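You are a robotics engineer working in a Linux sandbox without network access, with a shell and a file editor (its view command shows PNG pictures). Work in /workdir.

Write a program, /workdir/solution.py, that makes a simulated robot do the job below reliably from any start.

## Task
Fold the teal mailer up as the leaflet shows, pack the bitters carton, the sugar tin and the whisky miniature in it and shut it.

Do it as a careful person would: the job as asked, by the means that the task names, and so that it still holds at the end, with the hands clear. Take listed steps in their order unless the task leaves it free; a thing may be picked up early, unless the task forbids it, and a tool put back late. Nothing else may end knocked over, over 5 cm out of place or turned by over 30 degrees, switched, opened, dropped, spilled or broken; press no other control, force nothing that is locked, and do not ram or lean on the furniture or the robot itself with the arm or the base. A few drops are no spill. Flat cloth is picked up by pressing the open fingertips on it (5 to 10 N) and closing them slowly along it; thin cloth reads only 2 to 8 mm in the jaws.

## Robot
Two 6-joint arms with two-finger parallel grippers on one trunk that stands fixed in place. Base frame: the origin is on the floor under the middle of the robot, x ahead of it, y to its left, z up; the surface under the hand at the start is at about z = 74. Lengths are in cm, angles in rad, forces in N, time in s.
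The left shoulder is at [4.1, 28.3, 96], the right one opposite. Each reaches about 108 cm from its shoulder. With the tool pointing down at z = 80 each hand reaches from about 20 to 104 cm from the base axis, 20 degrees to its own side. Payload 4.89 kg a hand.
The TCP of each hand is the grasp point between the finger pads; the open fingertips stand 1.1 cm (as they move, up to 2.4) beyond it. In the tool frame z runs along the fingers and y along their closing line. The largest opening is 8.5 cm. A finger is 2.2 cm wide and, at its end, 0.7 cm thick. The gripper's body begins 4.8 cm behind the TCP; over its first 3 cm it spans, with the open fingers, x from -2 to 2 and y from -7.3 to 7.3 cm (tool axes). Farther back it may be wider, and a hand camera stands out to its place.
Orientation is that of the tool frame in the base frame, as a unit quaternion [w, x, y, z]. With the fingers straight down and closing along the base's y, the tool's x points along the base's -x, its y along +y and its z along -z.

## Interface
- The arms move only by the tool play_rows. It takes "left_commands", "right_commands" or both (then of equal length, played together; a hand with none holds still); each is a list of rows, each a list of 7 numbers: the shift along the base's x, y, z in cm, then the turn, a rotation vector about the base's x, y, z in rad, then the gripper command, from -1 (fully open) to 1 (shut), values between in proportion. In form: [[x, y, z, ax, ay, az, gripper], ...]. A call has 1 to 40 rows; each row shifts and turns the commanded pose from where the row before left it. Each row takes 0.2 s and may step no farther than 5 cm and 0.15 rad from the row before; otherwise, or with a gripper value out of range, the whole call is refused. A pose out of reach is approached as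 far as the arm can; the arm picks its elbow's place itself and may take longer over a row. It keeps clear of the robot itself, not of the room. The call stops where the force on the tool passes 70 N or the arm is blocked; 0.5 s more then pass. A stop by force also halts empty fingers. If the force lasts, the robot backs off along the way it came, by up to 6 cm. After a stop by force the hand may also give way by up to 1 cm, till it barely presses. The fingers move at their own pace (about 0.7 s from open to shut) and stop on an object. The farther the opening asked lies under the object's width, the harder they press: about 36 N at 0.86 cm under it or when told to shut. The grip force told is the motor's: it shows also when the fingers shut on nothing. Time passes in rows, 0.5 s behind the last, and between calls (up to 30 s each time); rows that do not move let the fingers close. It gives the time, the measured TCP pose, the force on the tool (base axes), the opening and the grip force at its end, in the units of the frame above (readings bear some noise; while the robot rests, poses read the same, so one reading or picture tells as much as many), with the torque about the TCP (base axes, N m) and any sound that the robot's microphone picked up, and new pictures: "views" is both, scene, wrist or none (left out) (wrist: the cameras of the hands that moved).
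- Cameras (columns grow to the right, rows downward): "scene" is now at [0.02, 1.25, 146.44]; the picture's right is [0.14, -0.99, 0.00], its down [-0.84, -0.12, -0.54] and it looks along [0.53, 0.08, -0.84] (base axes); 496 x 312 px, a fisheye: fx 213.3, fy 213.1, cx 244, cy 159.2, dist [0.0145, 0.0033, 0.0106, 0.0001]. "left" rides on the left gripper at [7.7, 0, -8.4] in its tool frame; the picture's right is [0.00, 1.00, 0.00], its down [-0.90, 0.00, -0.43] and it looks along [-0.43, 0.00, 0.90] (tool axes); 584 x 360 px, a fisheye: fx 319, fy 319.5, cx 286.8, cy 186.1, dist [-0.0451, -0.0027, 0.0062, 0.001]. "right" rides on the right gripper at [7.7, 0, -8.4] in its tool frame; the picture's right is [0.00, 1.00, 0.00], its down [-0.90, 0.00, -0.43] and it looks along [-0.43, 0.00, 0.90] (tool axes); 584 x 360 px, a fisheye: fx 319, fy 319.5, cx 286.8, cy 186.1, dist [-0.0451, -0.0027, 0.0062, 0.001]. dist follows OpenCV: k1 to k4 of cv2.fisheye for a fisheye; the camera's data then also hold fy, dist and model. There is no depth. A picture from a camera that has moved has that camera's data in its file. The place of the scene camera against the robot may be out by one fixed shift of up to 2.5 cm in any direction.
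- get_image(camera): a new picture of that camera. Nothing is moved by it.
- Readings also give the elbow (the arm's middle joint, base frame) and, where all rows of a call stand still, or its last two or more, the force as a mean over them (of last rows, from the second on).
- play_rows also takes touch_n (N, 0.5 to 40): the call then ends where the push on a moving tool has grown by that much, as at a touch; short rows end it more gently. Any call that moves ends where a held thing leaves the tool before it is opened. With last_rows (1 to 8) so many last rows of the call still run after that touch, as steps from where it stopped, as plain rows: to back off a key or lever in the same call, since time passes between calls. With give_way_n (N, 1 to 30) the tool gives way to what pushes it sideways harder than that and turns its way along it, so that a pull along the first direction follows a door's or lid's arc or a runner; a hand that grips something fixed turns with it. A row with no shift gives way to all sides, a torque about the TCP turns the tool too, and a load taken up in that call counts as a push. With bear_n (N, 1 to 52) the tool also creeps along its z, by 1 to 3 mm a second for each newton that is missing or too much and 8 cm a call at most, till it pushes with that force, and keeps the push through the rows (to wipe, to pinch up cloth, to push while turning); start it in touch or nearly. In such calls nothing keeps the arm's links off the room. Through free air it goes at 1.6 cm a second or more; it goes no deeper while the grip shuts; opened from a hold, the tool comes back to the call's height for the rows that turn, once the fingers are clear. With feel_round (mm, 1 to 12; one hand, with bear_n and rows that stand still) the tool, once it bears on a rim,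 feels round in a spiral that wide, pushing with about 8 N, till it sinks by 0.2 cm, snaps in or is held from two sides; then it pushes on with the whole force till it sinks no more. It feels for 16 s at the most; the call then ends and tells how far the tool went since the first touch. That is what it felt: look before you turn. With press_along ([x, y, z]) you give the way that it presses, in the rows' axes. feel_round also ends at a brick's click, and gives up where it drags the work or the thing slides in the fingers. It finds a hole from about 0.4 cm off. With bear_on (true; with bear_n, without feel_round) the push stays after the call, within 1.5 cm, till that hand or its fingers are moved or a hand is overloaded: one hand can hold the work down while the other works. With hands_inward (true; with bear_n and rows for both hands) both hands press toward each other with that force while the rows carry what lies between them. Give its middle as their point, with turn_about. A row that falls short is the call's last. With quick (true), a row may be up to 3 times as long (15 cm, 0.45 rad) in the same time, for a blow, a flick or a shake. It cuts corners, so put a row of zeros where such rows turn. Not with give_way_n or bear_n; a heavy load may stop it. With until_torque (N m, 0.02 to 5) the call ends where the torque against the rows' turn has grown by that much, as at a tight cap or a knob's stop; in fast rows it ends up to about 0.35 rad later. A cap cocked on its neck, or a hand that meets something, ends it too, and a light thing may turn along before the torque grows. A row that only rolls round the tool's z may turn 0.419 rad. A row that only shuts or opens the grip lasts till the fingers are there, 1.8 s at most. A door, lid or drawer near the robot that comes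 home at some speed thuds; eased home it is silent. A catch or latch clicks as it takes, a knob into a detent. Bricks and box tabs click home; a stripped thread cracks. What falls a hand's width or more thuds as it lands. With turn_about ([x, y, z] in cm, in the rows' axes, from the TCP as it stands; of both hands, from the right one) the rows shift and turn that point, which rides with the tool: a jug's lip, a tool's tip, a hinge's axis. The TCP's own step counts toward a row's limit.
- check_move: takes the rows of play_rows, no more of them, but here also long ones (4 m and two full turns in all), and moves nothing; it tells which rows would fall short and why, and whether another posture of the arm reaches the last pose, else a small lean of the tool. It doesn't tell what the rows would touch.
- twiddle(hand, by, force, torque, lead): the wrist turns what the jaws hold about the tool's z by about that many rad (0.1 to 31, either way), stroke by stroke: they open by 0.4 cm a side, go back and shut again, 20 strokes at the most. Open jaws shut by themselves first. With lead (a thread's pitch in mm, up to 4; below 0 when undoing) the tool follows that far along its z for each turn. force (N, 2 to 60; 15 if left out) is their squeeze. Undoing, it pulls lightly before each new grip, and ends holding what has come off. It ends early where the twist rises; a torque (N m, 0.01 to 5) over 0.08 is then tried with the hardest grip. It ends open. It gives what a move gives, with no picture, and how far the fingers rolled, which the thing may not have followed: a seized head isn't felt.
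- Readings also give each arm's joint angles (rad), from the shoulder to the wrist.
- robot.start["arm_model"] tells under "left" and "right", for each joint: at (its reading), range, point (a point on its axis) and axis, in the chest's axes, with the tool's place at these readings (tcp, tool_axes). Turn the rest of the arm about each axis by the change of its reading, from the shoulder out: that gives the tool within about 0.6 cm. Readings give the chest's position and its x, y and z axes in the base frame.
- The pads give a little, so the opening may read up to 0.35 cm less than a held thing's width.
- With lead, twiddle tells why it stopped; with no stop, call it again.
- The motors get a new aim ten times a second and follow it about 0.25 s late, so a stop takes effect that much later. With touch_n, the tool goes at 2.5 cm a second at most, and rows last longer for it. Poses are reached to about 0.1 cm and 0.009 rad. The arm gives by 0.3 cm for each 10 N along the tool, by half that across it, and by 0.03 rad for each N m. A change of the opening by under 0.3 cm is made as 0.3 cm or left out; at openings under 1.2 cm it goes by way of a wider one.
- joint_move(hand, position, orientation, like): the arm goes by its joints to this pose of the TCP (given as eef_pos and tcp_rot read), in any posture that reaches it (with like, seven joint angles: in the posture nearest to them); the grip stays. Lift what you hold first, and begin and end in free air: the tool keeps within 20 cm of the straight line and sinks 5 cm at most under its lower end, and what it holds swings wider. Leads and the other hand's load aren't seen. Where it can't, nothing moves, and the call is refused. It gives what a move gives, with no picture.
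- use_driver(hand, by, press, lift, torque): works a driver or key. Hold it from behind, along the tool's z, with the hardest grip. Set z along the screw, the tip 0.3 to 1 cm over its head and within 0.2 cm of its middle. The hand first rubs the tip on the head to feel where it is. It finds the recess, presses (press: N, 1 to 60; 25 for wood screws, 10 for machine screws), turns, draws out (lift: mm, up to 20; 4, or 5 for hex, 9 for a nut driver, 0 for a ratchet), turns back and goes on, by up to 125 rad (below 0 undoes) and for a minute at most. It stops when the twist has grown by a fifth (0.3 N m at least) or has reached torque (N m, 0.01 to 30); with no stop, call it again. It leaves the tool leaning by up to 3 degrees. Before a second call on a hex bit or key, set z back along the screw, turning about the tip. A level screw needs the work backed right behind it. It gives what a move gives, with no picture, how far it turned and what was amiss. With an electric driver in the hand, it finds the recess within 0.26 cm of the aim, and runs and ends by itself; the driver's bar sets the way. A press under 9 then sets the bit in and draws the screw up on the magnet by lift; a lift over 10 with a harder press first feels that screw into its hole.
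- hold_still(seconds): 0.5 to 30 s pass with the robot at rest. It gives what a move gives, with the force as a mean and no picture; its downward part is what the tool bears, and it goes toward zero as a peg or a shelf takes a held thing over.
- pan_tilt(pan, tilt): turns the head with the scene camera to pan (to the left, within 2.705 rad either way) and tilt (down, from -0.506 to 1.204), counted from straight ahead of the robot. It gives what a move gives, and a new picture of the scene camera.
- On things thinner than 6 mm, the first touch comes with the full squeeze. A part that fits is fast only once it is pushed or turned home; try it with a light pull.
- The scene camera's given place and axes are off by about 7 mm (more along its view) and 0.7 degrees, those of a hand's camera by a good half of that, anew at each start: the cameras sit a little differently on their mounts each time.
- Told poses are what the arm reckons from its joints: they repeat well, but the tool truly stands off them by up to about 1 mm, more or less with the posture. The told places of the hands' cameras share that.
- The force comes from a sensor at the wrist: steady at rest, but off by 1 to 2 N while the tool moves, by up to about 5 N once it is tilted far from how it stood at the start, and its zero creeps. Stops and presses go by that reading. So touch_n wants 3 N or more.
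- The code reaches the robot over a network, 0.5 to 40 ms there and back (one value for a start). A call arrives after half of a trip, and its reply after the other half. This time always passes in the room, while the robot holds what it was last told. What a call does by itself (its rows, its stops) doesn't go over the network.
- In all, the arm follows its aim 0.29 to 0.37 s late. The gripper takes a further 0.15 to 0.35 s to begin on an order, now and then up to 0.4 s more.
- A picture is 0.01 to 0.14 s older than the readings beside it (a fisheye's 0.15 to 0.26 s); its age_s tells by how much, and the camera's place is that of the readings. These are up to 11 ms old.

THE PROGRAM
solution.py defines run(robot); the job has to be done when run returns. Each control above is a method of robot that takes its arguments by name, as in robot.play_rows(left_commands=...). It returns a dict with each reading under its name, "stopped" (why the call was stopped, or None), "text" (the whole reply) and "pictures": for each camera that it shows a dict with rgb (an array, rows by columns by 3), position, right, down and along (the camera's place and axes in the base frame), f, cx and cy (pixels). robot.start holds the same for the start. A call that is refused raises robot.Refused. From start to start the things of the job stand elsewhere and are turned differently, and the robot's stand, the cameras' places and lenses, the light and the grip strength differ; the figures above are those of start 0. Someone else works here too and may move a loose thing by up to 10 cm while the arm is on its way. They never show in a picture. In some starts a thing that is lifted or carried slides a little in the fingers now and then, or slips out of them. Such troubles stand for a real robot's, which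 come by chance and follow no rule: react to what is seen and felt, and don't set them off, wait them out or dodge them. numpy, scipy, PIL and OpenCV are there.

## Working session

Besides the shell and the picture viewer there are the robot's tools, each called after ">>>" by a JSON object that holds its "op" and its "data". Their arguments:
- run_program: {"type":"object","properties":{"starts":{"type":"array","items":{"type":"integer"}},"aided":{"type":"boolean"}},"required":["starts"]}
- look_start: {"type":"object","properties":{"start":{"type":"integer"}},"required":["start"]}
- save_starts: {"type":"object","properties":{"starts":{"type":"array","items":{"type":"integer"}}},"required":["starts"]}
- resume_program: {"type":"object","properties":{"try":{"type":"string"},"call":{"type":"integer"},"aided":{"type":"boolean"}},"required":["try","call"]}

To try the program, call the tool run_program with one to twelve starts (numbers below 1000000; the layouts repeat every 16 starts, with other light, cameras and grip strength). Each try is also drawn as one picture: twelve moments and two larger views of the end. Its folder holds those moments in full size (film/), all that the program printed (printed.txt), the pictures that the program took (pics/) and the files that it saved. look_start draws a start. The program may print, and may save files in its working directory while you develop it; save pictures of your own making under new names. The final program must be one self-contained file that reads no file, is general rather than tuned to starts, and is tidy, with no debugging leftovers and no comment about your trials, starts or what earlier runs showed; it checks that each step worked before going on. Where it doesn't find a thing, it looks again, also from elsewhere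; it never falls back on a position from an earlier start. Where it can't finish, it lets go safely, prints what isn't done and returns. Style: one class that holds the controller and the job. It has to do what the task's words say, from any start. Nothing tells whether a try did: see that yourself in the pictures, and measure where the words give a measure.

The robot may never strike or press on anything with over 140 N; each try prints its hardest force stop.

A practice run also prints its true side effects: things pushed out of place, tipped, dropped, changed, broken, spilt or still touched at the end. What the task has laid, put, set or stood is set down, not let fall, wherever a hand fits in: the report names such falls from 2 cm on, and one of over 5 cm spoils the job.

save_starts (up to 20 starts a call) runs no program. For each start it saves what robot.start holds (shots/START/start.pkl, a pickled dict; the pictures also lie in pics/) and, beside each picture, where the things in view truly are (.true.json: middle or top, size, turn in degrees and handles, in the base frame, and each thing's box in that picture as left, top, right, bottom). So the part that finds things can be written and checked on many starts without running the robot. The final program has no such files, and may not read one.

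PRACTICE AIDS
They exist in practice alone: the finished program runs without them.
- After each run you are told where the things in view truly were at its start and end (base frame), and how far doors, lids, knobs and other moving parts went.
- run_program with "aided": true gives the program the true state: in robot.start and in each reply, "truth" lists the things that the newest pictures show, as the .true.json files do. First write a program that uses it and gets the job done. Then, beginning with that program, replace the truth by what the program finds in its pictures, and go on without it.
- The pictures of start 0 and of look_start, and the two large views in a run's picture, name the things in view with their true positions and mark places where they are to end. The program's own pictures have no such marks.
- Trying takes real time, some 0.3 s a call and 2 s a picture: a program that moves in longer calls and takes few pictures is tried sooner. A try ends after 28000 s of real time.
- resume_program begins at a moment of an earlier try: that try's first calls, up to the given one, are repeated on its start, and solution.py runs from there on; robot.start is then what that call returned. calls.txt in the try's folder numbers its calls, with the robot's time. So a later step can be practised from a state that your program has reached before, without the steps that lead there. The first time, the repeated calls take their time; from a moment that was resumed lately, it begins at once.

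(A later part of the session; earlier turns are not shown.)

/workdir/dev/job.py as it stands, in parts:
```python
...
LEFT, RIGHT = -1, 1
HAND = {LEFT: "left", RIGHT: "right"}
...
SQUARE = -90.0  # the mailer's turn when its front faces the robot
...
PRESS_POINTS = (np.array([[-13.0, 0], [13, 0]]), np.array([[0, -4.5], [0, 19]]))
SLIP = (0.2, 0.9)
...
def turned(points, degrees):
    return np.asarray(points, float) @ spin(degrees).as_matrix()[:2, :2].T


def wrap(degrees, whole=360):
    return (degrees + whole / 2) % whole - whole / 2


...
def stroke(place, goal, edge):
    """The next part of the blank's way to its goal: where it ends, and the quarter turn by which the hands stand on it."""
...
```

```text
truly, at the start (base frame, cm): teal mailer middle [68.1, 1.7, 74.1], turned -74.0 degrees; bitters carton middle [59.4, -38.2, 74.9], turned 48.0 degrees; teal mailer inside top [68.4, 1.8, 74.3], turned -74.0 degrees; sugar tin middle [59.2, -25.2, 74.9], turned -96.0 degrees; whisky miniature middle [59.7, 35.4, 75.0], turned 91.0 degrees; teal mailer left inner wall middle [62.6, 20.6, 74.1], turned to 0.0 degrees (shut 90.0, open 0.0); teal mailer left wall top middle [63.6, 17.2, 74.1], turned to 0.0 degrees (shut 90.0, open 0.0); teal mailer left front ear middle [56.4, 10.3, 74.1], turned to -0.0 degrees (shut 90.0, open 0.0); teal mailer left outer wall middle [64.6, 13.8, 74.1], turned to -0.0 degrees (shut 90.0, open 0.0); teal mailer right front ear middle [62.8, -11.8, 74.1], turned to -0.0 degrees (shut 90.0, open 0.0); teal mailer left back ear middle [73.3, 15.2, 74.1], turned to 0.0 degrees (shut 90.0, open 0.0); teal mailer right inner wall middle [73.5, -17.2, 74.1], turned to 0.0 degrees (shut 90.0, open 0.0); teal mailer right wall top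 middle [72.6, -13.9, 74.1], turned to 0.0 degrees (shut 90.0, open 0.0); teal mailer front wall middle [59.5, -0.8, 74.1], turned to 0.0 degrees (shut 90.0, open 0.0); teal mailer right outer wall middle [71.6, -10.4, 74.1], turned to -0.0 degrees (shut 90.0, open 0.0); teal mailer back wall middle [76.6, 4.2, 74.1], turned to -0.0 degrees (shut 90.0, open 0.0)
truly, at the end (base frame, cm): teal mailer left wall top middle [55.4, 8.8, 80.6], turned to 92.7 degrees (shut 90.0, open 0.0); teal mailer right wall top middle [56.0, -9.2, 80.6], turned to 92.7 degrees (shut 90.0, open 0.0); teal mailer left lid wing middle [55.5, 8.1, 78.1], turned to 89.1 degrees (shut 90.0, open 0.0); teal mailer right lid wing middle [56.1, -8.4, 78.1], turned to 90.0 degrees (shut 90.0, open 0.0); teal mailer left outer wall middle [55.4, 9.2, 77.4], turned to 89.6 degrees (shut 90.0, open 0.0); teal mailer right outer wall middle [56.0, -9.5, 77.4], turned to 89.6 degrees (shut 90.0, open 0.0); teal mailer left inner wall middle [55.4, 8.5, 77.4], turned to 86.6 degrees (shut 90.0, open 0.0); teal mailer right inner wall middle [56.0, -8.8, 77.4], turned to 86.7 degrees (shut 90.0, open 0.0); teal mailer lid middle [55.7, -0.2, 80.5], turned to 90.4 degrees (shut 90.0, open 0.0); teal mailer front wall middle [50.0, -0.4, 77.4], turned to 89.3 degrees (shut 90.0, open 0.0); teal mailer back wall middle [61.3, 0.0, 77.4], turned to 91.1 degrees (shut 90.0, open 0.0)
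truly, parts that move: teal mailer left inner wall turns from 90 (shut) to 0 (open) degrees: 0 at the start, 0 to 104.3 on the way, 86.6 at the end; teal mailer left wall top turns from 90 (shut) to 0 (open) degrees: 0 at the start, -0.3 to 99.3 on the way, 92.7 at the end; teal mailer left front ear turns from 90 (shut) to 0 (open) degrees: -0 at the start, -22.1 to 150.6 on the way, 89.5 at the end; teal mailer left outer wall turns from 90 (shut) to 0 (open) degrees: -0 at the start, -0 to 90.4 on the way, 89.6 at the end; teal mailer right front ear turns from 90 (shut) to 0 (open) degrees: -0 at the start, -22.1 to 153.7 on the way, 89.5 at the end; teal mailer left back ear turns from 90 (shut) to 0 (open) degrees: 0 at the start, -31.5 to 147.6 on the way, 89.5 at the end; teal mailer right inner wall turns from 90 (shut) to 0 (open) degrees: 0 at the start, 0 to 99.8 on the way, 86.7 at the end; teal mailer right wall top turns from 90 (shut) to 0 (open) degrees: 0 at the start, -0.9 to 98.4 on the way, 92.7 at the end
The mailer is folded, packed and shut.

start 32: the program ran to its end; ended at 618 s after 319 calls; force stops 0; side effects: none; picture: runs/055_start32/film.png
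truly, at the start (base frame, cm): teal mailer middle [60.6, 5.2, 74.1], turned -81.0 degrees; bitters carton middle [70.7, -33.0, 74.9], turned -9.0 degrees; teal mailer inside top [61.0, 5.3, 74.3], turned -81.0 degrees; sugar tin middle [56.6, -26.9, 74.9], turned -95.0 degrees; whisky miniature middle [75.1, 44.0, 75.0], turned 24.0 degrees; teal mailer left inner wall middle [57.7, 24.7, 74.1], turned to 0.0 degrees (shut 90.0, open 0.0); teal mailer left wall top middle [58.2, 21.2, 74.1], turned to 0.0 degrees (shut 90.0, open 0.0); teal mailer left front ear middle [50.2, 15.3, 74.1], turned to -0.0 degrees (shut 90.0, open 0.0); teal mailer left outer wall middle [58.7, 17.7, 74.1], turned to -0.0 degrees (shut 90.0, open 0.0); teal mailer left back ear middle [67.6, 17.9, 74.1], turned to 0.0 degrees (shut 90.0, open 0.0); teal mailer right inner wall middle [63.6, -14.2, 74.1], turned to 0.0 degrees (shut 90.0, open 0.0); teal mailer front wall middle [51.9, 3.9, 74.1], turned to 0.0 degrees (shut 90.0, open 0.0); teal mailer right wall top middle [63.1, -10.8, 74.1], turned to 0.0 degrees (shut 90.0, open 0.0); teal mailer back wall middle [69.4, 6.6, 74.1], turned to -0.0 degrees (shut 90.0, open 0.0); teal mailer left lid wing middle [76.5, 18.4, 74.1], turned to 0.0 degrees (shut 90.0, open 0.0); teal mailer right outer wall middle [62.5, -7.2, 74.1], turned to -0.0 degrees (shut 90.0, open 0.0)
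truly, at the end (base frame, cm): teal mailer left wall top middle [55.7, 9.1, 80.6], turned to 92.6 degrees (shut 90.0, open 0.0); teal mailer right wall top middle [56.0, -8.9, 80.6], turned to 92.7 degrees (shut 90.0, open 0.0); teal mailer left lid wing middle [55.8, 8.3, 78.1], turned to 89.1 degrees (shut 90.0, open 0.0); teal mailer right lid wing middle [56.1, -8.1, 78.1], turned to 89.5 degrees (shut 90.0, open 0.0); teal mailer left outer wall middle [55.6, 9.5, 77.4], turned to 89.6 degrees (shut 90.0, open 0.0); teal mailer right outer wall middle [56.0, -9.2, 77.4], turned to 89.6 degrees (shut 90.0, open 0.0); teal mailer left inner wall middle [55.7, 8.7, 77.4], turned to 86.8 degrees (shut 90.0, open 0.0); teal mailer right inner wall middle [56.0, -8.5, 77.4], turned to 86.6 degrees (shut 90.0, open 0.0); teal mailer lid middle [55.9, 0.1, 80.5], turned to 90.4 degrees (shut 90.0, open 0.0); teal mailer front wall middle [50.1, 0.0, 77.4], turned to 89.3 degrees (shut 90.0, open 0.0); teal mailer back wall middle [61.4, 0.2, 77.4], turned to 91.1 degrees (shut 90.0, open 0.0)
truly, parts that move: teal mailer left inner wall turns from 90 (shut) to 0 (open) degrees: 0 at the start, 0 to 107.8 on the way, 86.8 at the end; teal mailer left wall top turns from 90 (shut) to 0 (open) degrees: 0 at the start, -0.3 to 98.5 on the way, 92.6 at the end; teal mailer left front ear turns from 90 (shut) to 0 (open) degrees: -0 at the start, -17.6 to 152.3 on the way, 89.5 at the end; teal mailer left outer wall turns from 90 (shut) to 0 (open) degrees: -0 at the start, -0.1 to 90.4 on the way, 89.6 at the end; teal mailer left back ear turns from 90 (shut) to 0 (open) degrees: 0 at the start, -32.3 to 144.6 on the way, 89.5 at the end; teal mailer right inner wall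 turns from 90 (shut) to 0 (open) degrees: 0 at the start, 0 to 108.2 on the way, 86.6 at the end; teal mailer front wall turns from 90 (shut) to 0 (open) degrees: 0 at the start, -3.4 to 142.8 on the way, 89.3 at the end; teal mailer right wall top turns from 90 (shut) to 0 (open) degrees: 0 at the start, -0.8 to 98.2 on the way, 92.7 at the end
Letting go: stopped in row 2 (right hand): the held thing left the tool; the commanded pose is now the measured one
The mailer is folded, packed and shut.

start 33: the program ran to its end; ended at 606 s after 299 calls; force stops 0; side effects: none; picture: runs/055_start33/film.png
truly, at the start (base frame, cm): teal mailer middle [74.2, -13.7, 74.1], turned -63.0 degrees; bitters carton middle [75.3, -45.9, 74.9], turned -174.0 degrees; teal mailer inside top [74.5, -13.5, 74.3], turned -63.0 degrees; sugar tin middle [64.2, -47.2, 74.9], turned 134.0 degrees; whisky miniature middle [84.8, 33.4, 75.0], turned -11.0 degrees; teal mailer right front ear middle [71.5, -27.9, 74.1], turned to -0.0 degrees (shut 90.0, open 0.0); teal mailer front wall middle [66.3, -17.6, 74.1], turned to 0.0 degrees (shut 90.0, open 0.0); teal mailer left inner wall middle [65.3, 4.0, 74.1], turned to 0.0 degrees (shut 90.0, open 0.0); teal mailer left wall top middle [66.9, 0.8, 74.1], turned to 0.0 degrees (shut 90.0, open 0.0); teal mailer right outer wall middle [79.9, -24.9, 74.1], turned to -0.0 degrees (shut 90.0, open 0.0); teal mailer right wall top middle [81.5, -28.1, 74.1], turned to 0.0 degrees (shut 90.0, open 0.0); teal mailer right inner wall middle [83.1, -31.3, 74.1], turned to 0.0 degrees (shut 90.0, open 0.0); teal mailer left outer wall middle [68.5, -2.4, 74.1], turned to -0.0 degrees (shut 90.0, open 0.0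); teal mailer left back ear middle [76.8, 0.6, 74.1], turned to 0.0 degrees (shut 90.0, open 0.0); teal mailer left front ear middle [61.2, -7.3, 74.1], turned to -0.0 degrees (shut 90.0, open 0.0); teal mailer right back ear middle [87.2, -20.0, 74.1], turned to 0.0 degrees (shut 90.0, open 0.0)
truly, at the end (base frame, cm): teal mailer left wall top middle [65.7, 9.0, 80.6], turned to 92.6 degrees (shut 90.0, open 0.0); teal mailer right wall top middle [65.8, -9.1, 80.6], turned to 92.0 degrees (shut 90.0, open 0.0); teal mailer left lid wing middle [65.7, 8.2, 78.2], turned to 89.0 degrees (shut 90.0, open 0.0); teal mailer right lid wing middle [65.9, -8.3, 78.2], turned to 89.0 degrees (shut 90.0, open 0.0); teal mailer left outer wall middle [65.7, 9.3, 77.4], turned to 89.6 degrees (shut 90.0, open 0.0); teal mailer right outer wall middle [65.8, -9.4, 77.4], turned to 89.6 degrees (shut 90.0, open 0.0); teal mailer left inner wall middle [65.7, 8.6, 77.4], turned to 86.8 degrees (shut 90.0, open 0.0); teal mailer right inner wall middle [65.8, -8.7, 77.4], turned to 87.4 degrees (shut 90.0, open 0.0); teal mailer lid middle [65.8, 0.0, 80.6], turned to 89.5 degrees (shut 90.0, open 0.0); teal mailer tuck flap middle [60.4, -0.1, 77.6], turned to 90.2 degrees (shut 90.0, open 0.0); teal mailer front wall middle [60.1, -0.1, 77.4], turned to 89.2 degrees (shut 90.0, open 0.0); teal mailer back wall middle [71.3, 0.0, 77.4], turned to 91.2 degrees (shut 90.0, open 0.0)
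truly, parts that move: teal mailer right front ear turns from 90 (shut) to 0 (open) degrees: -0 at the start, -19.6 to 149.1 on the way, 89.5 at the end; teal mailer front wall turns from 90 (shut) to 0 (open) degrees: 0 at the start, -3.6 to 143.5 on the way, 89.2 at the end; teal mailer left inner wall turns from 90 (shut) to 0 (open) degrees: 0 at the start, -0.2 to 107.6 on the way, 86.8 at the end; teal mailer left wall top turns from 90 (shut) to 0 (open) degrees: 0 at the start, -0.3 to 99.4 on the way, 92.6 at the end; teal mailer right outer wall turns from 90 (shut) to 0 (open) degrees: -0 at the start, -0 to 90.4 on the way, 89.6 at the end; teal mailer right wall top turns from 90 (shut) to 0 (open) degrees: 0 at the start, -0.8 to 93.9 on the way, 92 at the end; teal mailer right inner wall turns from 90 (shut) to 0 (open) degrees: 0 at the start, 0 to 109.4 on the way, 87.4 at the end; teal mailer left outer wall turns from 90 (shut) to 0 (open) degrees: -0 at the start, -0 to 90.4 on the way, 89.6 at the end
The mailer is folded, packed and shut.

start 34: the program ran to its end; ended at 645 s after 319 calls; force stops 0; side effects: none; picture: runs/055_start34/film.png
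truly, at the start (base frame, cm): teal mailer middle [77.2, -2.3, 74.1], turned -23.0 degrees; bitters carton middle [67.3, -33.2, 74.9], turned 158.0 degrees; teal mailer inside top [77.4, -1.9, 74.3], turned -23.0 degrees; sugar tin middle [66.2, -21.0, 74.9], turned 108.0 degrees; whisky miniature middle [73.9, 35.0, 75.0], turned 73.0 degrees; teal mailer left inner wall middle [59.0, 5.4, 74.1], turned to -0.0 degrees (shut 90.0, open 0.0); teal mailer left back ear middle [70.0, 10.3, 74.1], turned to 0.0 degrees (shut 90.0, open 0.0); teal mailer left wall top middle [62.3, 4.0, 74.1], turned to -0.0 degrees (shut 90.0, open 0.0); teal mailer left lid wing middle [74.3, 18.1, 74.1], turned to 0.0 degrees (shut 90.0, open 0.0); teal mailer left outer wall middle [65.6, 2.6, 74.1], turned to -0.0 degrees (shut 90.0, open 0.0); teal mailer left front ear middle [63.2, -5.9, 74.1], turned to -0.0 degrees (shut 90.0, open 0.0); teal mailer back wall middle [80.7, 5.9, 74.1], turned to -0.0 degrees (shut 90.0, open 0.0); teal mailer lid middle [84.0, 14.0, 74.1], turned to -0.0 degrees (shut 90.0, open 0.0); teal mailer front wall middle [73.8, -10.5, 74.1], turned to 0.0 degrees (shut 90.0, open 0.0); teal mailer tuck flap middle [87.3, 21.7, 74.1], turned to -0.0 degrees (shut 90.0, open 0.0)
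truly, at the end (base frame, cm): teal mailer right wall top middle [65.9, -8.8, 80.6], turned to 91.8 degrees (shut 90.0, open 0.0); teal mailer left wall top middle [65.9, 9.2, 80.6], turned to 93.0 degrees (shut 90.0, open 0.0); teal mailer right lid wing middle [66.0, -8.0, 78.1], turned to 89.1 degrees (shut 90.0, open 0.0); teal mailer left lid wing middle [65.9, 8.4, 78.1], turned to 89.1 degrees (shut 90.0, open 0.0); teal mailer right outer wall middle [65.9, -9.2, 77.4], turned to 89.6 degrees (shut 90.0, open 0.0); teal mailer left outer wall middle [65.9, 9.5, 77.4], turned to 89.6 degrees (shut 90.0, open 0.0); teal mailer right inner wall middle [65.9, -8.4, 77.4], turned to 87.5 degrees (shut 90.0, open 0.0); teal mailer left inner wall middle [65.9, 8.8, 77.4], turned to 86.4 degrees (shut 90.0, open 0.0); teal mailer lid middle [65.9, 0.2, 80.5], turned to 90.4 degrees (shut 90.0, open 0.0); teal mailer front wall middle [60.2, 0.2, 77.4], turned to 89.2 degrees (shut 90.0, open 0.0); teal mailer back wall middle [71.5, 0.2, 77.4], turned to 91.2 degrees (shut 90.0, open 0.0)
truly, parts that move: teal mailer left inner wall turns from 90 (shut) to 0 (open) degrees: -0 at the start, -0 to 107.8 on the way, 86.4 at the end; teal mailer left back ear turns from 90 (shut) to 0 (open) degrees: 0 at the start, -31.7 to 146.3 on the way, 89.5 at the end; teal mailer left wall top turns from 90 (shut) to 0 (open) degrees: -0 at the start, -0.4 to 99.3 on the way, 93 at the end; teal mailer left lid wing turns from 90 (shut) to 0 (open) degrees: 0 at the start, 0 to 150.7 on the way, 89.1 at the end; teal mailer left outer wall turns from 90 (shut) to 0 (open) degrees: -0 at the start, -0 to 90.4 on the way, 89.6 at the end; teal mailer left front ear turns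 from 90 (shut) to 0 (open) degrees: -0 at the start, -18.3 to 151.8 on the way, 89.5 at the end; teal mailer back wall turns from 90 (shut) to 0 (open) degrees: -0 at the start, -0.5 to 149.3 on the way, 91.2 at the end; teal mailer lid turns from 90 (shut) to 0 (open) degrees: -0 at the start, -2.7 to 90.4 on the way, 90.4 at the end
The mailer is folded, packed and shut.

start 35: the program ran to its end; ended at 619 s after 308 calls; force stops 0; side effects: none; picture: runs/055_start35/film.png
truly, at the start (base frame, cm): teal mailer middle [71.9, 10.0, 74.1], turned -29.0 degrees; bitters carton middle [83.6, -23.5, 74.9], turned -143.0 degrees; teal mailer inside top [72.1, 10.3, 74.3], turned -29.0 degrees; sugar tin middle [52.9, -0.5, 74.9], turned -138.0 degrees; whisky miniature middle [56.4, 43.0, 75.0], turned -140.0 degrees; teal mailer left inner wall middle [54.7, 19.5, 74.1], turned to 0.0 degrees (shut 90.0, open 0.0); teal mailer left wall top middle [57.8, 17.8, 74.1], turned to 0.0 degrees (shut 90.0, open 0.0); teal mailer left back ear middle [66.1, 23.2, 74.1], turned to 0.0 degrees (shut 90.0, open 0.0); teal mailer left outer wall middle [60.9, 16.0, 74.1], turned to -0.0 degrees (shut 90.0, open 0.0); teal mailer front wall middle [67.7, 2.2, 74.1], turned to 0.0 degrees (shut 90.0, open 0.0); teal mailer left lid wing middle [71.1, 30.6, 74.1], turned to 0.0 degrees (shut 90.0, open 0.0); teal mailer left front ear middle [57.6, 7.8, 74.1], turned to -0.0 degrees (shut 90.0, open 0.0); teal mailer right front ear middle [77.8, -3.2, 74.1], turned to -0.0 degrees (shut 90.0, open 0.0); teal mailer back wall middle [76.2, 17.8, 74.1], turned to -0.0 degrees (shut 90.0, open 0.0); teal mailer lid middle [80.4, 25.5, 74.1],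 turned to -0.0 degrees (shut 90.0, open 0.0); teal mailer tuck flap middle [84.5, 32.8, 74.1], turned to -0.0 degrees (shut 90.0, open 0.0)
truly, at the end (base frame, cm): teal mailer left wall top middle [55.8, 8.9, 80.6], turned to 92.6 degrees (shut 90.0, open 0.0); teal mailer right wall top middle [55.9, -9.1, 80.6], turned to 92.4 degrees (shut 90.0, open 0.0); teal mailer left lid wing middle [55.8, 8.1, 78.2], turned to 89.0 degrees (shut 90.0, open 0.0); teal mailer right lid wing middle [55.9, -8.3, 78.2], turned to 90.5 degrees (shut 90.0, open 0.0); teal mailer left outer wall middle [55.7, 9.2, 77.4], turned to 89.6 degrees (shut 90.0, open 0.0); teal mailer right outer wall middle [55.9, -9.5, 77.4], turned to 89.6 degrees (shut 90.0, open 0.0); teal mailer left inner wall middle [55.8, 8.5, 77.4], turned to 86.8 degrees (shut 90.0, open 0.0); teal mailer right inner wall middle [55.9, -8.8, 77.4], turned to 87.0 degrees (shut 90.0, open 0.0); teal mailer lid middle [55.8, -0.1, 80.6], turned to 89.7 degrees (shut 90.0, open 0.0); teal mailer tuck flap middle [50.4, -0.2, 77.6], turned to 89.9 degrees (shut 90.0, open 0.0); teal mailer front wall middle [50.1, -0.2, 77.4], turned to 89.2 degrees (shut 90.0, open 0.0); teal mailer back wall middle [61.4, -0.1, 77.4], turned to 91.2 degrees (shut 90.0, open 0.0)
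truly, parts that move: teal mailer left inner wall turns from 90 (shut) to 0 (open) degrees: 0 at the start, -0.1 to 107.5 on the way, 86.8 at the end; teal mailer left wall top turns from 90 (shut) to 0 (open) degrees: 0 at the start, -0.3 to 98.9 on the way, 92.6 at the end; teal mailer left back ear turns from 90 (shut) to 0 (open) degrees: 0 at the start, -32 to 145.9 on the way, 89.5 at the end; teal mailer left outer wall turns from 90 (shut) to 0 (open) degrees: -0 at the start, -0 to 90.4 on the way, 89.6 at the end; teal mailer front wall turns from 90 (shut) to 0 (open) degrees: 0 at the start, -3.5 to 143.7 on the way, 89.2 at the end; teal mailer left lid wing turns from 90 (shut) to 0 (open) degrees: 0 at the start, 0 to 151 on the way, 89 at the end; teal mailer left front ear turns from 90 (shut) to 0 (open) degrees: -0 at the start, -20.2 to 150.9 on the way, 89.5 at the end; teal mailer right front ear turns from 90 (shut) to 0 (open) degrees: -0 at the start, -20.2 to 153.5 on the way, 89.5 at the end
The mailer is folded, packed and shut.

start 36: the program ran to its end; ended at 719 s after 368 calls; force stops 1, the hardest at 70 N; side effects: none; picture: runs/055_start36/film.png
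truly, at the start (base frame, cm): teal mailer middle [68.3, -12.7, 74.1], turned 120.0 degrees; bitters carton middle [74.3, -41.1, 74.9], turned 12.0 degrees; teal mailer inside top [68.0, -12.9, 74.3], turned 120.0 degrees; sugar tin middle [61.6, -54.1, 74.9], turned -148.0 degrees; whisky miniature middle [79.8, 23.2, 75.0], turned -35.0 degrees; teal mailer left lid wing middle [58.4, -30.8, 74.1], turned to 0.0 degrees (shut 90.0, open 0.0); teal mailer tuck flap middle [45.9, -25.8, 74.1], turned to -0.0 degrees (shut 90.0, open 0.0); teal mailer right inner wall middle [58.3, 4.3, 74.1], turned to 0.0 degrees (shut 90.0, open 0.0); teal mailer lid middle [53.1, -21.6, 74.1], turned to -0.0 degrees (shut 90.0, open 0.0); teal mailer right wall top middle [60.1, 1.3, 74.1], turned to 0.0 degrees (shut 90.0, open 0.0); teal mailer left back ear middle [66.6, -27.0, 74.1], turned to 0.0 degrees (shut 90.0, open 0.0); teal mailer right outer wall middle [61.9, -1.8, 74.1], turned to -0.0 degrees (shut 90.0, open 0.0); teal mailer right front ear middle [70.1, 1.7, 74.1], turned to -0.0 degrees (shut 90.0, open 0.0); teal mailer back wall middle [60.6, -17.2, 74.1], turned to -0.0 degrees (shut 90.0, open 0.0); teal mailer right back ear middle [54.9, -7.2, 74.1], turned to 0.0 degrees (shut 90.0, open 0.0); teal mailer right lid wing middle [47.7, -12.5, 74.1], turned to -0.0 degrees (shut 90.0, open 0.0)
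truly, at the end (base frame, cm): teal mailer left wall top middle [59.8, 9.1, 80.6], turned to 92.6 degrees (shut 90.0, open 0.0); teal mailer right wall top middle [60.5, -8.9, 80.6], turned to 92.4 degrees (shut 90.0, open 0.0); teal mailer left lid wing middle [59.9, 8.3, 78.1], turned to 89.0 degrees (shut 90.0, open 0.0); teal mailer right lid wing middle [60.5, -8.2, 78.1], turned to 89.1 degrees (shut 90.0, open 0.0); teal mailer left outer wall middle [59.8, 9.4, 77.4], turned to 89.6 degrees (shut 90.0, open 0.0); teal mailer right outer wall middle [60.5, -9.3, 77.4], turned to 89.6 degrees (shut 90.0, open 0.0); teal mailer left inner wall middle [59.8, 8.7, 77.4], turned to 86.7 degrees (shut 90.0, open 0.0); teal mailer right inner wall middle [60.4, -8.6, 77.4], turned to 87.0 degrees (shut 90.0, open 0.0); teal mailer lid middle [60.1, 0.1, 80.5], turned to 90.2 degrees (shut 90.0, open 0.0); teal mailer front wall middle [54.4, -0.1, 77.4], turned to 89.3 degrees (shut 90.0, open 0.0); teal mailer back wall middle [65.7, 0.3, 77.4], turned to 91.1 degrees (shut 90.0, open 0.0)
truly, parts that move: teal mailer left lid wing turns from 90 (shut) to 0 (open) degrees: 0 at the start, 0 to 150.9 on the way, 89 at the end; teal mailer tuck flap turns from 90 (shut) to 0 (open) degrees: -0 at the start, -0 to 124.5 on the way, 89.4 at the end; teal mailer right inner wall turns from 90 (shut) to 0 (open) degrees: 0 at the start, -0.1 to 108.7 on the way, 87 at the end; teal mailer lid turns from 90 (shut) to 0 (open) degrees: -0 at the start, -2.8 to 90.2 on the way, 90.2 at the end; teal mailer right wall top turns from 90 (shut) to 0 (open) degrees: 0 at the start, -0.9 to 98.5 on the way, 92.4 at the end; teal mailer left back ear turns from 90 (shut) to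 0 (open) degrees: 0 at the start, -33.5 to 144.9 on the way, 89.5 at the end; teal mailer right outer wall turns from 90 (shut) to 0 (open) degrees: -0 at the start, -0 to 90.4 on the way, 89.6 at the end; teal mailer right front ear turns from 90 (shut) to 0 (open) degrees: -0 at the start, -12.7 to 148.5 on the way, 89.5 at the end
Letting go: stopped in row 6 (right hand): the force on the tool passed its limit at 70 N (the readings are from after the stop); the commanded pose is now the measured one
The mailer is folded, packed and shut.

start 37: the program ran to its end; ended at 645 s after 327 calls; force stops 0; side effects: none; picture: runs/055_start37/film.png
truly, at the start (base frame, cm): teal mailer middle [58.0, 0.2, 74.1], turned -103.0 degrees; bitters carton middle [76.8, -24.0, 74.9], turned 90.0 degrees; teal mailer inside top [58.4, 0.1, 74.3], turned -103.0 degrees; sugar tin middle [88.3, -33.0, 74.9], turned -141.0 degrees; whisky miniature middle [78.2, 34.3, 75.0], turned -149.0 degrees; teal mailer right inner wall middle [53.5, -19.0, 74.1], turned to 0.0 degrees (shut 90.0, open 0.0); teal mailer left inner wall middle [62.6, 19.4, 74.1], turned to 0.0 degrees (shut 90.0, open 0.0); teal mailer left wall top middle [61.8, 16.0, 74.1], turned to 0.0 degrees (shut 90.0, open 0.0); teal mailer left outer wall middle [60.9, 12.5, 74.1], turned to -0.0 degrees (shut 90.0, open 0.0); teal mailer left front ear middle [52.1, 13.4, 74.1], turned to -0.0 degrees (shut 90.0, open 0.0); teal mailer right wall top middle [54.3, -15.5, 74.1], turned to 0.0 degrees (shut 90.0, open 0.0); teal mailer right back ear middle [63.9, -13.0, 74.1], turned to 0.0 degrees (shut 90.0, open 0.0); teal mailer right outer wall middle [55.2, -12.0, 74.1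], turned to -0.0 degrees (shut 90.0, open 0.0); teal mailer right lid wing middle [72.8, -14.1, 74.1], turned to 0.0 degrees (shut 90.0, open 0.0); teal mailer left back ear middle [69.2, 9.4, 74.1], turned to 0.0 degrees (shut 90.0, open 0.0); teal mailer front wall middle [49.4, 2.3, 74.1], turned to 0.0 degrees (shut 90.0, open 0.0)
truly, at the end (base frame, cm): teal mailer left wall top middle [55.7, 9.3, 80.6], turned to 92.6 degrees (shut 90.0, open 0.0); teal mailer right wall top middle [55.8, -8.7, 80.6], turned to 91.9 degrees (shut 90.0, open 0.0); teal mailer left lid wing middle [55.8, 8.5, 78.0], turned to 89.1 degrees (shut 90.0, open 0.0); teal mailer right lid wing middle [55.9, -7.9, 78.0], turned to 89.1 degrees (shut 90.0, open 0.0); teal mailer left outer wall middle [55.7, 9.6, 77.4], turned to 89.6 degrees (shut 90.0, open 0.0); teal mailer right outer wall middle [55.8, -9.1, 77.4], turned to 89.6 degrees (shut 90.0, open 0.0); teal mailer left inner wall middle [55.7, 8.9, 77.4], turned to 86.8 degrees (shut 90.0, open 0.0); teal mailer right inner wall middle [55.8, -8.3, 77.4], turned to 87.5 degrees (shut 90.0, open 0.0); teal mailer lid middle [55.8, 0.3, 80.4], turned to 90.9 degrees (shut 90.0, open 0.0); teal mailer front wall middle [50.1, 0.2, 77.4], turned to 89.2 degrees (shut 90.0, open 0.0); teal mailer back wall middle [61.3, 0.3, 77.4], turned to 91.2 degrees (shut 90.0, open 0.0)
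truly, parts that move: teal mailer right inner wall turns from 90 (shut) to 0 (open) degrees: 0 at the start, 0 to 109.1 on the way, 87.5 at the end; teal mailer left inner wall turns from 90 (shut) to 0 (open) degrees: 0 at the start, 0 to 104.5 on the way, 86.8 at the end; teal mailer left wall top turns from 90 (shut) to 0 (open) degrees: 0 at the start, -0.5 to 98.6 on the way, 92.6 at the end; teal mailer left outer wall turns from 90 (shut) to 0 (open) degrees: -0 at the start, -0 to 90.4 on the way, 89.6 at the end; teal mailer left front ear turns from 90 (shut) to 0 (open) degrees: -0 at the start, -17.5 to 153.8 on the way, 89.5 at the end; teal mailer right wall top turns from 90 (shut) to 0 (open) degrees: 0 at the start, -0.8 to 98.2 on the way, 91.9 at the end; teal mailer right back ear turns from 90 (shut) to 0 (open) degrees: 0 at the start, -33.4 to 146.6 on the way, 89.5 at the end; teal mailer right outer wall turns from 90 (shut) to 0 (open) degrees: -0 at the start, -0 to 90.4 on the way, 89.6 at the end
Letting go: stopped in row 6 (right hand): the held thing left the tool; the commanded pose is now the measured one
The mailer is folded, packed and shut.

start 38: the program ran to its end; ended at 627 s after 307 calls; force stops 0; side effects: none; picture: runs/055_start38/film.png
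truly, at the start (base frame, cm): teal mailer middle [71.4, 1.5, 74.1], turned -114.0 degrees; bitters carton middle [53.0, -42.5, 74.9], turned -85.0 degrees; teal mailer inside top [71.8, 1.3, 74.3], turned -114.0 degrees; sugar tin middle [73.9, -38.0, 74.9], turned 16.0 degrees; whisky miniature middle [61.4, 33.8, 75.0], turned -69.0 degrees; teal mailer left front ear middle [68.1, 15.5, 74.1], turned to -0.0 degrees (shut 90.0, open 0.0); teal mailer right inner wall middle [63.4, -16.5, 74.1], turned to 0.0 degrees (shut 90.0, open 0.0); teal mailer left wall top middle [78.0, 16.2, 74.1], turned to 0.0 degrees (shut 90.0, open 0.0); teal mailer left outer wall middle [76.6, 13.0, 74.1], turned to -0.0 degrees (shut 90.0, open 0.0); teal mailer left inner wall middle [79.4, 19.5, 74.1], turned to 0.0 degrees (shut 90.0, open 0.0); teal mailer right wall top middle [64.8, -13.3, 74.1], turned to 0.0 degrees (shut 90.0, open 0.0); teal mailer front wall middle [63.3, 5.1, 74.1], turned to 0.0 degrees (shut 90.0, open 0.0); teal mailer right outer wall middle [66.3, -10.1, 74.1], turned to -0.0 degrees (shut 90.0, open 0.0); teal mailer right back ear middle [74.7, -12.6, 74.1], turned to 0.0 degrees (shut 90.0, open 0.0); teal mailer right lid wing middle [83.2, -15.4, 74.1], turned to 0.0 degrees (shut 90.0, open 0.0); teal mailer right front ear middle [58.7, -5.5, 74.1], turned to -0.0 degrees (shut 90.0, open 0.0)
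truly, at the end (base frame, cm): teal mailer left wall top middle [55.6, 9.0, 80.6], turned to 92.6 degrees (shut 90.0, open 0.0); teal mailer right wall top middle [55.7, -9.1, 80.6], turned to 92.0 degrees (shut 90.0, open 0.0); teal mailer left lid wing middle [55.7, 8.2, 78.1], turned to 89.1 degrees (shut 90.0, open 0.0); teal mailer right lid wing middle [55.8, -8.3, 78.1], turned to 89.1 degrees (shut 90.0, open 0.0); teal mailer left outer wall middle [55.6, 9.3, 77.4], turned to 89.6 degrees (shut 90.0, open 0.0); teal mailer right outer wall middle [55.7, -9.4, 77.4], turned to 89.6 degrees (shut 90.0, open 0.0); teal mailer left inner wall middle [55.6, 8.6, 77.4], turned to 86.8 degrees (shut 90.0, open 0.0); teal mailer right inner wall middle [55.7, -8.7, 77.4], turned to 87.4 degrees (shut 90.0, open 0.0); teal mailer lid middle [55.7, 0.0, 80.5], turned to 90.6 degrees (shut 90.0, open 0.0); teal mailer front wall middle [50.0, -0.1, 77.4], turned to 89.2 degrees (shut 90.0, open 0.0); teal mailer back wall middle [61.3, 0.0, 77.4], turned to 91.2 degrees (shut 90.0, open 0.0)
truly, parts that move: teal mailer left front ear turns from 90 (shut) to 0 (open) degrees: -0 at the start, -19.7 to 151 on the way, 89.5 at the end; teal mailer right inner wall turns from 90 (shut) to 0 (open) degrees: 0 at the start, 0 to 109.4 on the way, 87.4 at the end; teal mailer left wall top turns from 90 (shut) to 0 (open) degrees: 0 at the start, -0.6 to 99.2 on the way, 92.6 at the end; teal mailer left outer wall turns from 90 (shut) to 0 (open) degrees: -0 at the start, -0 to 90.4 on the way, 89.6 at the end; teal mailer left inner wall turns from 90 (shut) to 0 (open) degrees: 0 at the start, 0 to 108.6 on the way, 86.8 at the end; teal mailer right wall top turns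 from 90 (shut) to 0 (open) degrees: 0 at the start, -0.8 to 95.7 on the way, 92 at the end; teal mailer front wall turns from 90 (shut) to 0 (open) degrees: 0 at the start, -3.4 to 143.6 on the way, 89.2 at the end; teal mailer right outer wall turns from 90 (shut) to 0 (open) degrees: -0 at the start, -0 to 90.4 on the way, 89.6 at the end
The mailer is folded, packed and shut.

start 39: the program ran to its end; ended at 660 s after 346 calls; force stops 0; side effects: none; picture: runs/055_start39/film.png
truly, at the start (base frame, cm): teal mailer middle [68.2, -1.1, 74.1], turned -104.0 degrees; bitters carton middle [91.1, -24.7, 74.9], turned 106.0 degrees; teal mailer inside top [68.6, -1.2, 74.3], turned -104.0 degrees; sugar tin middle [74.2, -40.8, 74.9], turned -62.0 degrees; whisky miniature middle [73.6, 28.8, 75.0], turned 44.0 degrees; teal mailer left front ear middle [62.6, 12.2, 74.1], turned to -0.0 degrees (shut 90.0, open 0.0); teal mailer left inner wall middle [73.1, 18.0, 74.1], turned to 0.0 degrees (shut 90.0, open 0.0); teal mailer left wall top middle [72.2, 14.6, 74.1], turned to 0.0 degrees (shut 90.0, open 0.0); teal mailer left outer wall middle [71.3, 11.1, 74.1], turned to -0.0 degrees (shut 90.0, open 0.0); teal mailer front wall middle [59.6, 1.1, 74.1], turned to 0.0 degrees (shut 90.0, open 0.0); teal mailer right inner wall middle [63.3, -20.2, 74.1], turned to 0.0 degrees (shut 90.0, open 0.0); teal mailer left back ear middle [79.6, 7.9, 74.1], turned to 0.0 degrees (shut 90.0, open 0.0); teal mailer right wall top middle [64.2, -16.7, 74.1], turned to 0.0 degrees (shut 90.0, open 0.0); teal mailer right back ear middle [73.9, -14.4, 74.1], turned to 0.0 degrees (shut 90.0, open 0.0); teal mailer right outer wall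 middle [65.1, -13.3, 74.1], turned to -0.0 degrees (shut 90.0, open 0.0); teal mailer right lid wing middle [82.7, -15.7, 74.1], turned to 0.0 degrees (shut 90.0, open 0.0)
truly, at the end (base frame, cm): teal mailer left wall top middle [61.7, 9.1, 80.6], turned to 93.1 degrees (shut 90.0, open 0.0); teal mailer right wall top middle [61.6, -9.0, 80.6], turned to 92.3 degrees (shut 90.0, open 0.0); teal mailer left lid wing middle [61.8, 8.3, 78.1], turned to 89.0 degrees (shut 90.0, open 0.0); teal mailer right lid wing middle [61.7, -8.2, 78.1], turned to 89.1 degrees (shut 90.0, open 0.0); teal mailer left outer wall middle [61.7, 9.4, 77.4], turned to 89.6 degrees (shut 90.0, open 0.0); teal mailer right outer wall middle [61.6, -9.3, 77.4], turned to 89.6 degrees (shut 90.0, open 0.0); teal mailer left inner wall middle [61.7, 8.7, 77.4], turned to 86.3 degrees (shut 90.0, open 0.0); teal mailer right inner wall middle [61.6, -8.6, 77.4], turned to 87.1 degrees (shut 90.0, open 0.0); teal mailer lid middle [61.7, 0.1, 80.5], turned to 90.3 degrees (shut 90.0, open 0.0); teal mailer front wall middle [56.0, 0.1, 77.4], turned to 89.3 degrees (shut 90.0, open 0.0); teal mailer back wall middle [67.3, 0.0, 77.4], turned to 91.0 degrees (shut 90.0, open 0.0)
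truly, parts that move: teal mailer left front ear turns from 90 (shut) to 0 (open) degrees: -0 at the start, -23 to 151.4 on the way, 89.5 at the end; teal mailer left inner wall turns from 90 (shut) to 0 (open) degrees: 0 at the start, 0 to 103.4 on the way, 86.3 at the end; teal mailer left wall top turns from 90 (shut) to 0 (open) degrees: 0 at the start, -0.4 to 99 on the way, 93.1 at the end; teal mailer left outer wall turns from 90 (shut) to 0 (open) degrees: -0 at the start, -0 to 90.4 on the way, 89.6 at the end; teal mailer front wall turns from 90 (shut) to 0 (open) degrees: 0 at the start, -3.4 to 144.8 on the way, 89.3 at the end; teal mailer right inner wall turns from 90 (shut) to 0 (open) degrees: 0 at the start, 0 to 107.1 on the way, 87.1 at the end; teal mailer left back ear turns from 90 (shut) to 0 (open) degrees: 0 at the start, -31.5 to 146.8 on the way, 89.5 at the end; teal mailer right wall top turns from 90 (shut) to 0 (open) degrees: 0 at the start, -0.8 to 98.3 on the way, 92.3 at the end
Letting go: stopped in row 14 (right hand): the held thing left the tool; the commanded pose is now the measured one
Letting go: stopped in row 6 (left hand): the held thing left the tool; the commanded pose is now the measured one
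The mailer is folded, packed and shut.
```

```bash
cd /workdir; cmp solution.py dev/solution_055.py && echo same; ls runs/055_start36 runs/055_start36/film; ls runs/055_start36/pics | wc -l; head -150 runs/055_start36/calls.txt | awk '{printf "%s %s %s | ", $1,$2,$4} END{print ""}'; cat runs/055_start36/printed.txt
```

```text
same
runs/055_start36:
calls.txt
film
film.png
pics
printed.txt
solution.py

runs/055_start36/film:
00_0s.png
01_34s.png
02_69s.png
03_106s.png
04_148s.png
05_230s.png
06_326s.png
07_416s.png
08_493s.png
09_549s.png
10_632s.png
11_719s.png
186
1 2.1 play_rows | 2 2.1 get_image | 3 2.1 get_image | 4 2.1 get_image | 5 6.0 play_rows | 6 6.0 get_image | 7 6.0 get_image | 8 6.0 get_image | 9 8.0 play_rows | 10 8.0 get_image | 11 8.1 get_image | 12 8.1 get_image | 13 11.7 play_rows | 14 11.7 get_image | 15 11.8 get_image | 16 11.8 get_image | 17 15.5 play_rows | 18 15.5 get_image | 19 17.2 play_rows | 20 17.3 get_image | 21 19.0 play_rows | 22 21.1 play_rows | 23 23.2 play_rows | 24 24.2 play_rows | 25 25.3 play_rows | 26 27.2 play_rows | 27 28.4 play_rows | 28 30.1 play_rows | 29 32.6 play_rows | 30 32.6 get_image | 31 34.5 play_rows | 32 34.5 get_image | 33 36.3 play_rows | 34 38.4 play_rows | 35 40.5 play_rows | 36 41.6 play_rows | 37 43.4 play_rows | 38 45.2 play_rows | 39 46.5 play_rows | 40 48.1 play_rows | 41 52.2 play_rows | 42 52.2 get_image | 43 52.2 get_image | 44 52.2 get_image | 45 57.0 play_rows | 46 58.9 play_rows | 47 61.9 play_rows | 48 63.1 play_rows | 49 64.0 play_rows | 50 69.3 play_rows | 51 69.3 get_image | 52 69.3 get_image | 53 69.3 get_image | 54 74.8 play_rows | 55 76.7 play_rows | 56 79.8 play_rows | 57 80.9 play_rows | 58 85.1 play_rows | 59 85.1 get_image | 60 85.2 get_image | 61 85.2 get_image | 62 89.9 play_rows | 63 91.8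 play_rows | 64 93.5 play_rows | 65 94.3 play_rows | 66 97.6 play_rows | 67 98.5 play_rows | 68 101.7 play_rows | 69 106.0 play_rows | 70 106.0 get_image | 71 106.0 get_image | 72 106.0 get_image | 73 110.7 play_rows | 74 112.5 play_rows | 75 115.6 play_rows | 76 116.7 play_rows | 77 121.9 play_rows | 78 121.9 get_image | 79 122.0 get_image | 80 122.0 get_image | 81 126.5 play_rows | 82 128.4 play_rows | 83 130.3 play_rows | 84 131.2 play_rows | 85 132.1 play_rows | 86 137.6 play_rows | 87 137.6 get_image | 88 137.6 get_image | 89 137.6 get_image | 90 143.0 play_rows | 91 144.8 play_rows | 92 147.9 play_rows | 93 148.9 play_rows | 94 149.7 play_rows | 95 154.0 play_rows | 96 154.0 get_image | 97 154.0 get_image | 98 154.0 get_image | 99 158.2 play_rows | 100 160.1 play_rows | 101 161.9 play_rows | 102 162.9 play_rows | 103 163.8 play_rows | 104 167.9 play_rows | 105 167.9 get_image | 106 167.9 get_image | 107 167.9 get_image | 108 173.1 play_rows | 109 175.3 play_rows | 110 177.0 play_rows | 111 180.1 play_rows | 112 181.3 play_rows | 113 182.8 play_rows | 114 191.4 play_rows | 115 192.7 play_rows | 116 195.2 play_rows | 117 197.6 play_rows | 118 203.8 play_rows | 119 204.8 play_rows | 120 206.3 play_rows | 121 208.6 play_rows | 122 212.0 play_rows | 123 220.7 play_rows | 124 223.6 play_rows | 125 225.0 play_rows | 126 230.2 play_rows | 127 230.2 get_image | 128 230.2 get_image | 129 230.2 get_image | 130 234.3 play_rows | 131 236.2 play_rows | 132 238.0 play_rows | 133 239.0 play_rows | 134 239.9 play_rows | 135 244.0 play_rows | 136 244.0 get_image | 137 244.0 get_image | 138 244.0 get_image | 139 248.8 play_rows | 140 250.1 play_rows | 141 251.6 play_rows | 142 258.8 play_rows | 143 267.3 hold_still | 144 270.4 play_rows | 145 272.9 play_rows | 146 276.9 play_rows | 147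 276.9 get_image | 148 276.9 get_image | 149 277.0 get_image | 150 280.5 play_rows | 
Letting go: stopped in row 6 (right hand): the force on the tool passed its limit at 70 N (the readings are from after the stop); the commanded pose is now the measured one
The mailer is folded, packed and shut.
```

View /workdir/runs/055_start36/film.png

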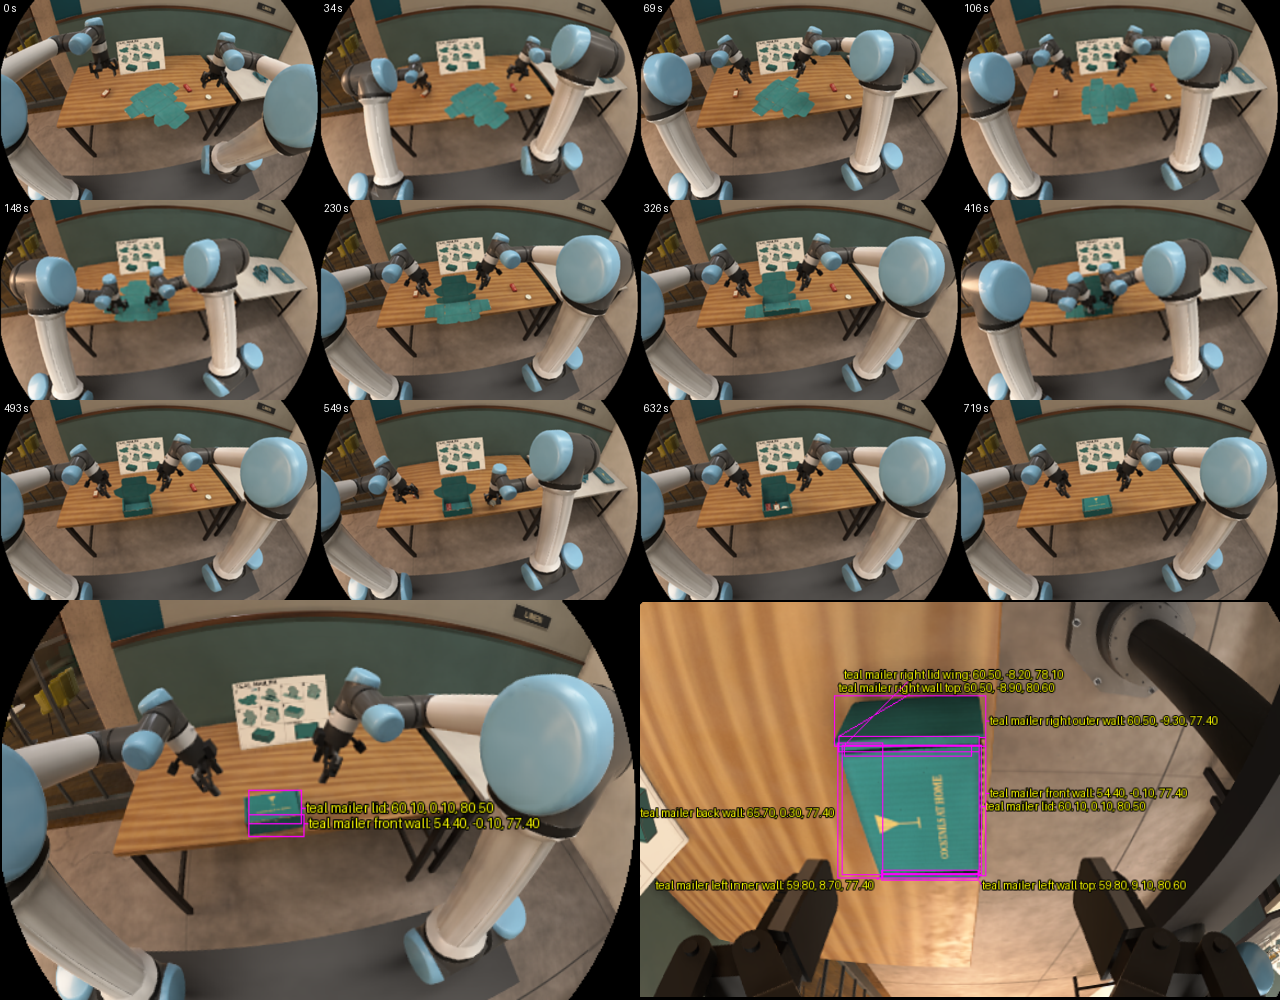

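```bash
cd /workdir && ls runs/055_start36/pics | head -60 | tr '\n' ' '; cat tmp/mont.py; sed -n 1,40p dev/arm.py; cat > tmp/strokes.py <<'E'
import sys; sys.path.insert(0,'/workdir/dev')
from job import *
np.set_printoptions(precision=1,suppress=True)
place=np.array([68.3,-12.7,120.]);edge=53
for i in range(8):
    end,q=stroke(place,np.array([edge+8,0,-90.]),edge)
    pts=PRESS_POINTS[q%2]; pts=dict(zip(HAND,pts[np.argsort(-turned(pts,place[2])[:,1])]))
    roll=wrap(place[2]-SQUARE-90*q)
    s=''
    for sh in (0,1):
        p=place+(sh+SLIP[q%2]*(sh-.5))*(end-place)
        s+=f" | L{p[:2]+turned(pts[LEFT],p[2])} R{p[:2]+turned(pts[RIGHT],p[2])} roll {roll+p[2]-place[2]:.0f}"
    print(place,'->',end,q,s); place=end
E
python tmp/strokes.py
```

```text
000_left.json 000_left.png 000_right.json 000_right.png 000_scene.json 000_scene.png 002_left.json 002_left.png 003_right.json 003_right.png 004_scene.json 004_scene.png 006_left.json 006_left.png 007_right.json 007_right.png 008_scene.json 008_scene.png 010_left.json 010_left.png 011_right.json 011_right.png 012_scene.json 012_scene.png 014_left.json 014_left.png 015_right.json 015_right.png 016_scene.json 016_scene.png 018_right.json 018_right.png 021_right.json 021_right.png 033_left.json 033_left.png 036_left.json 036_left.png 049_left.json 049_left.png 050_right.json 050_right.png 051_scene.json 051_scene.png 061_left.json 061_left.png 062_right.json 062_right.png 063_scene.json 063_scene.png 071_left.json 071_left.png 072_right.json 072_right.png 073_scene.json 073_scene.png 085_left.json 085_left.png 086_right.json 086_right.png import sys,cv2,numpy as np,os
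# usage: mont.py out cols scale files...
out=sys.argv[1];cols=int(sys.argv[2]);sc=float(sys.argv[3]);fs=sys.argv[4:]
ims=[]
for f in fs:
    im=cv2.imread(f)
    im=cv2.resize(im,None,fx=sc,fy=sc,interpolation=cv2.INTER_CUBIC if sc>1 else cv2.INTER_AREA)
    cv2.putText(im,os.path.basename(f)[:-4],(4,14),0,0.5,(0,255,255),1)
    ims.append(im)
H=max(i.shape[0] for i in ims);W=max(i.shape[1] for i in ims)
rows=(len(ims)+cols-1)//cols
M=np.zeros((rows*H,cols*W,3),np.uint8)
for k,im in enumerate(ims):
    r,c=divmod(k,cols);M[r*H:r*H+im.shape[0],c*W:c*W+im.shape[1]]=im
cv2.imwrite(out,M)
import numpy as np, pickle
from scipy.spatial.transform import Rotation as Rot
AM=pickle.load(open('/workdir/shots/0/start.pkl','rb'))['arm_model']
class Arm:
    def __init__(s,h):
        m=AM[h];k=[0,1,3,4,5,6]
        s.q0=np.array(m['at'])[k];s.rng=np.array(m['range'])[k];s.pt=np.array(m['point'])[k]+[0,0,96];s.ax=np.array(m['axis'])[k]
        s.ax/=np.linalg.norm(s.ax,axis=1)[:,None]
        s.tcp=np.array(m['tcp'])+[0,0,96];s.R=Rot.from_matrix(np.array(m['tool_axes']).T).as_matrix()
    def fk(s,q):
        R=np.eye(3);t=np.zeros(3);P=[];A=[]
        Qs=Rot.from_rotvec(s.ax*(q-s.q0)[:,None]).as_matrix()
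        for i in range(6):
            P.append(R@s.pt[i]+t);A.append(R@s.ax[i])
            t=t+R@(s.pt[i]-Qs[i]@s.pt[i]);R=R@Qs[i]
        return R@s.tcp+t,R@s.R,np.array(P),np.array(A)
    def ik(s,p,R,q=None):
        q=(s.q0 if q is None else q).copy()
        for it in range(60):
            t,Q,P,A=s.fk(q)
            e=np.r_[p-t,20*Rot.from_matrix(R@Q.T).as_rotvec()]
            if np.linalg.norm(e)<.01:break
            J=np.r_[np.cross(A,t-P).T,20*A.T]
            dq=J.T@np.linalg.solve(J@J.T+.5*np.eye(6),e)
            q+=dq*min(1,.4/np.abs(dq).max())
            q[2]=max(q[2],.035)
        return q,np.linalg.norm(e)
if __name__=='__main__':
    from lib import *
    a=Arm('left')
    for x0 in (50,66):
      for name,yaw,tip,R in [('lift',45,(0,30,0),lean(90,0,-90)),('45',45,(0,21,16),lean(90,45,-90)),('100',45,(0,0,21),lean(90,45,-90)),('135',45,(0,2,4),lean(90,25,-90)),
        ('side',0,(-24,0,0),lean(180,0,180)),('side45',0,(-18,0,9),lean(180,45,180)),('home',0,(-7,0,2),lean(0,15,180))]:
        M=Rot.from_euler('z',np.radians(yaw-90));p=M.apply(np.array(tip)-R.apply([0,0,2.4]))+[x0,0,74]
        q,e=a.ik(p,(M*R).as_matrix());print(x0,name,p,q,round(e,2))
[ 68.3 -12.7 120. ] -> [ 73.4   0.  136. ] 2  | L[61.6 -2.5] R[ 74.  -25.4] roll 28 | L[64.3 10. ] R[83.5 -7.5] roll 48
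[ 73.4   0.  136. ] -> [ 69.4   0.  168. ] 3  | L[79.   2.4] R[ 59. -10.] roll -58 | L[67.4  4.5] R[ 68.4 -19. ] roll 2
[ 69.4   0.  168. ] -> [ 65.4   0.  200. ] 3  | L[73.2  4. ] R[ 62.7 -17. ] roll -26 | L[61.1  3.7] R[ 74.3 -15.7] roll 34
[ 65.4   0.  200. ] -> [ 67.2   0.  226. ] 3  | L[63.9  4.5] R[ 67.3 -18.8] roll 8 | L[64.2  2.4] R[ 84.1 -10.2] roll 58
[ 67.2   0.  226. ] -> [ 61.   0. 270.] 0  | L[77.6  8.6] R[58.1 -8.6] roll -48 | L[59.4 13. ] R[ 61.4 -13. ] roll 4
[ 61.   0. 270.] -> [ 61.   0. 270.] 0  | L[61. 13.] R[ 61. -13.] roll 0 | L[61. 13.] R[ 61. -13.] roll 0
[ 61.   0. 270.] -> [ 61.   0. 270.] 0  | L[61. 13.] R[ 61. -13.] roll 0 | L[61. 13.] R[ 61. -13.] roll 0
[ 61.   0. 270.] -> [ 61.   0. 270.] 0  | L[61. 13.] R[ 61. -13.] roll 0 | L[61. 13.] R[ 61. -13.] roll 0
```

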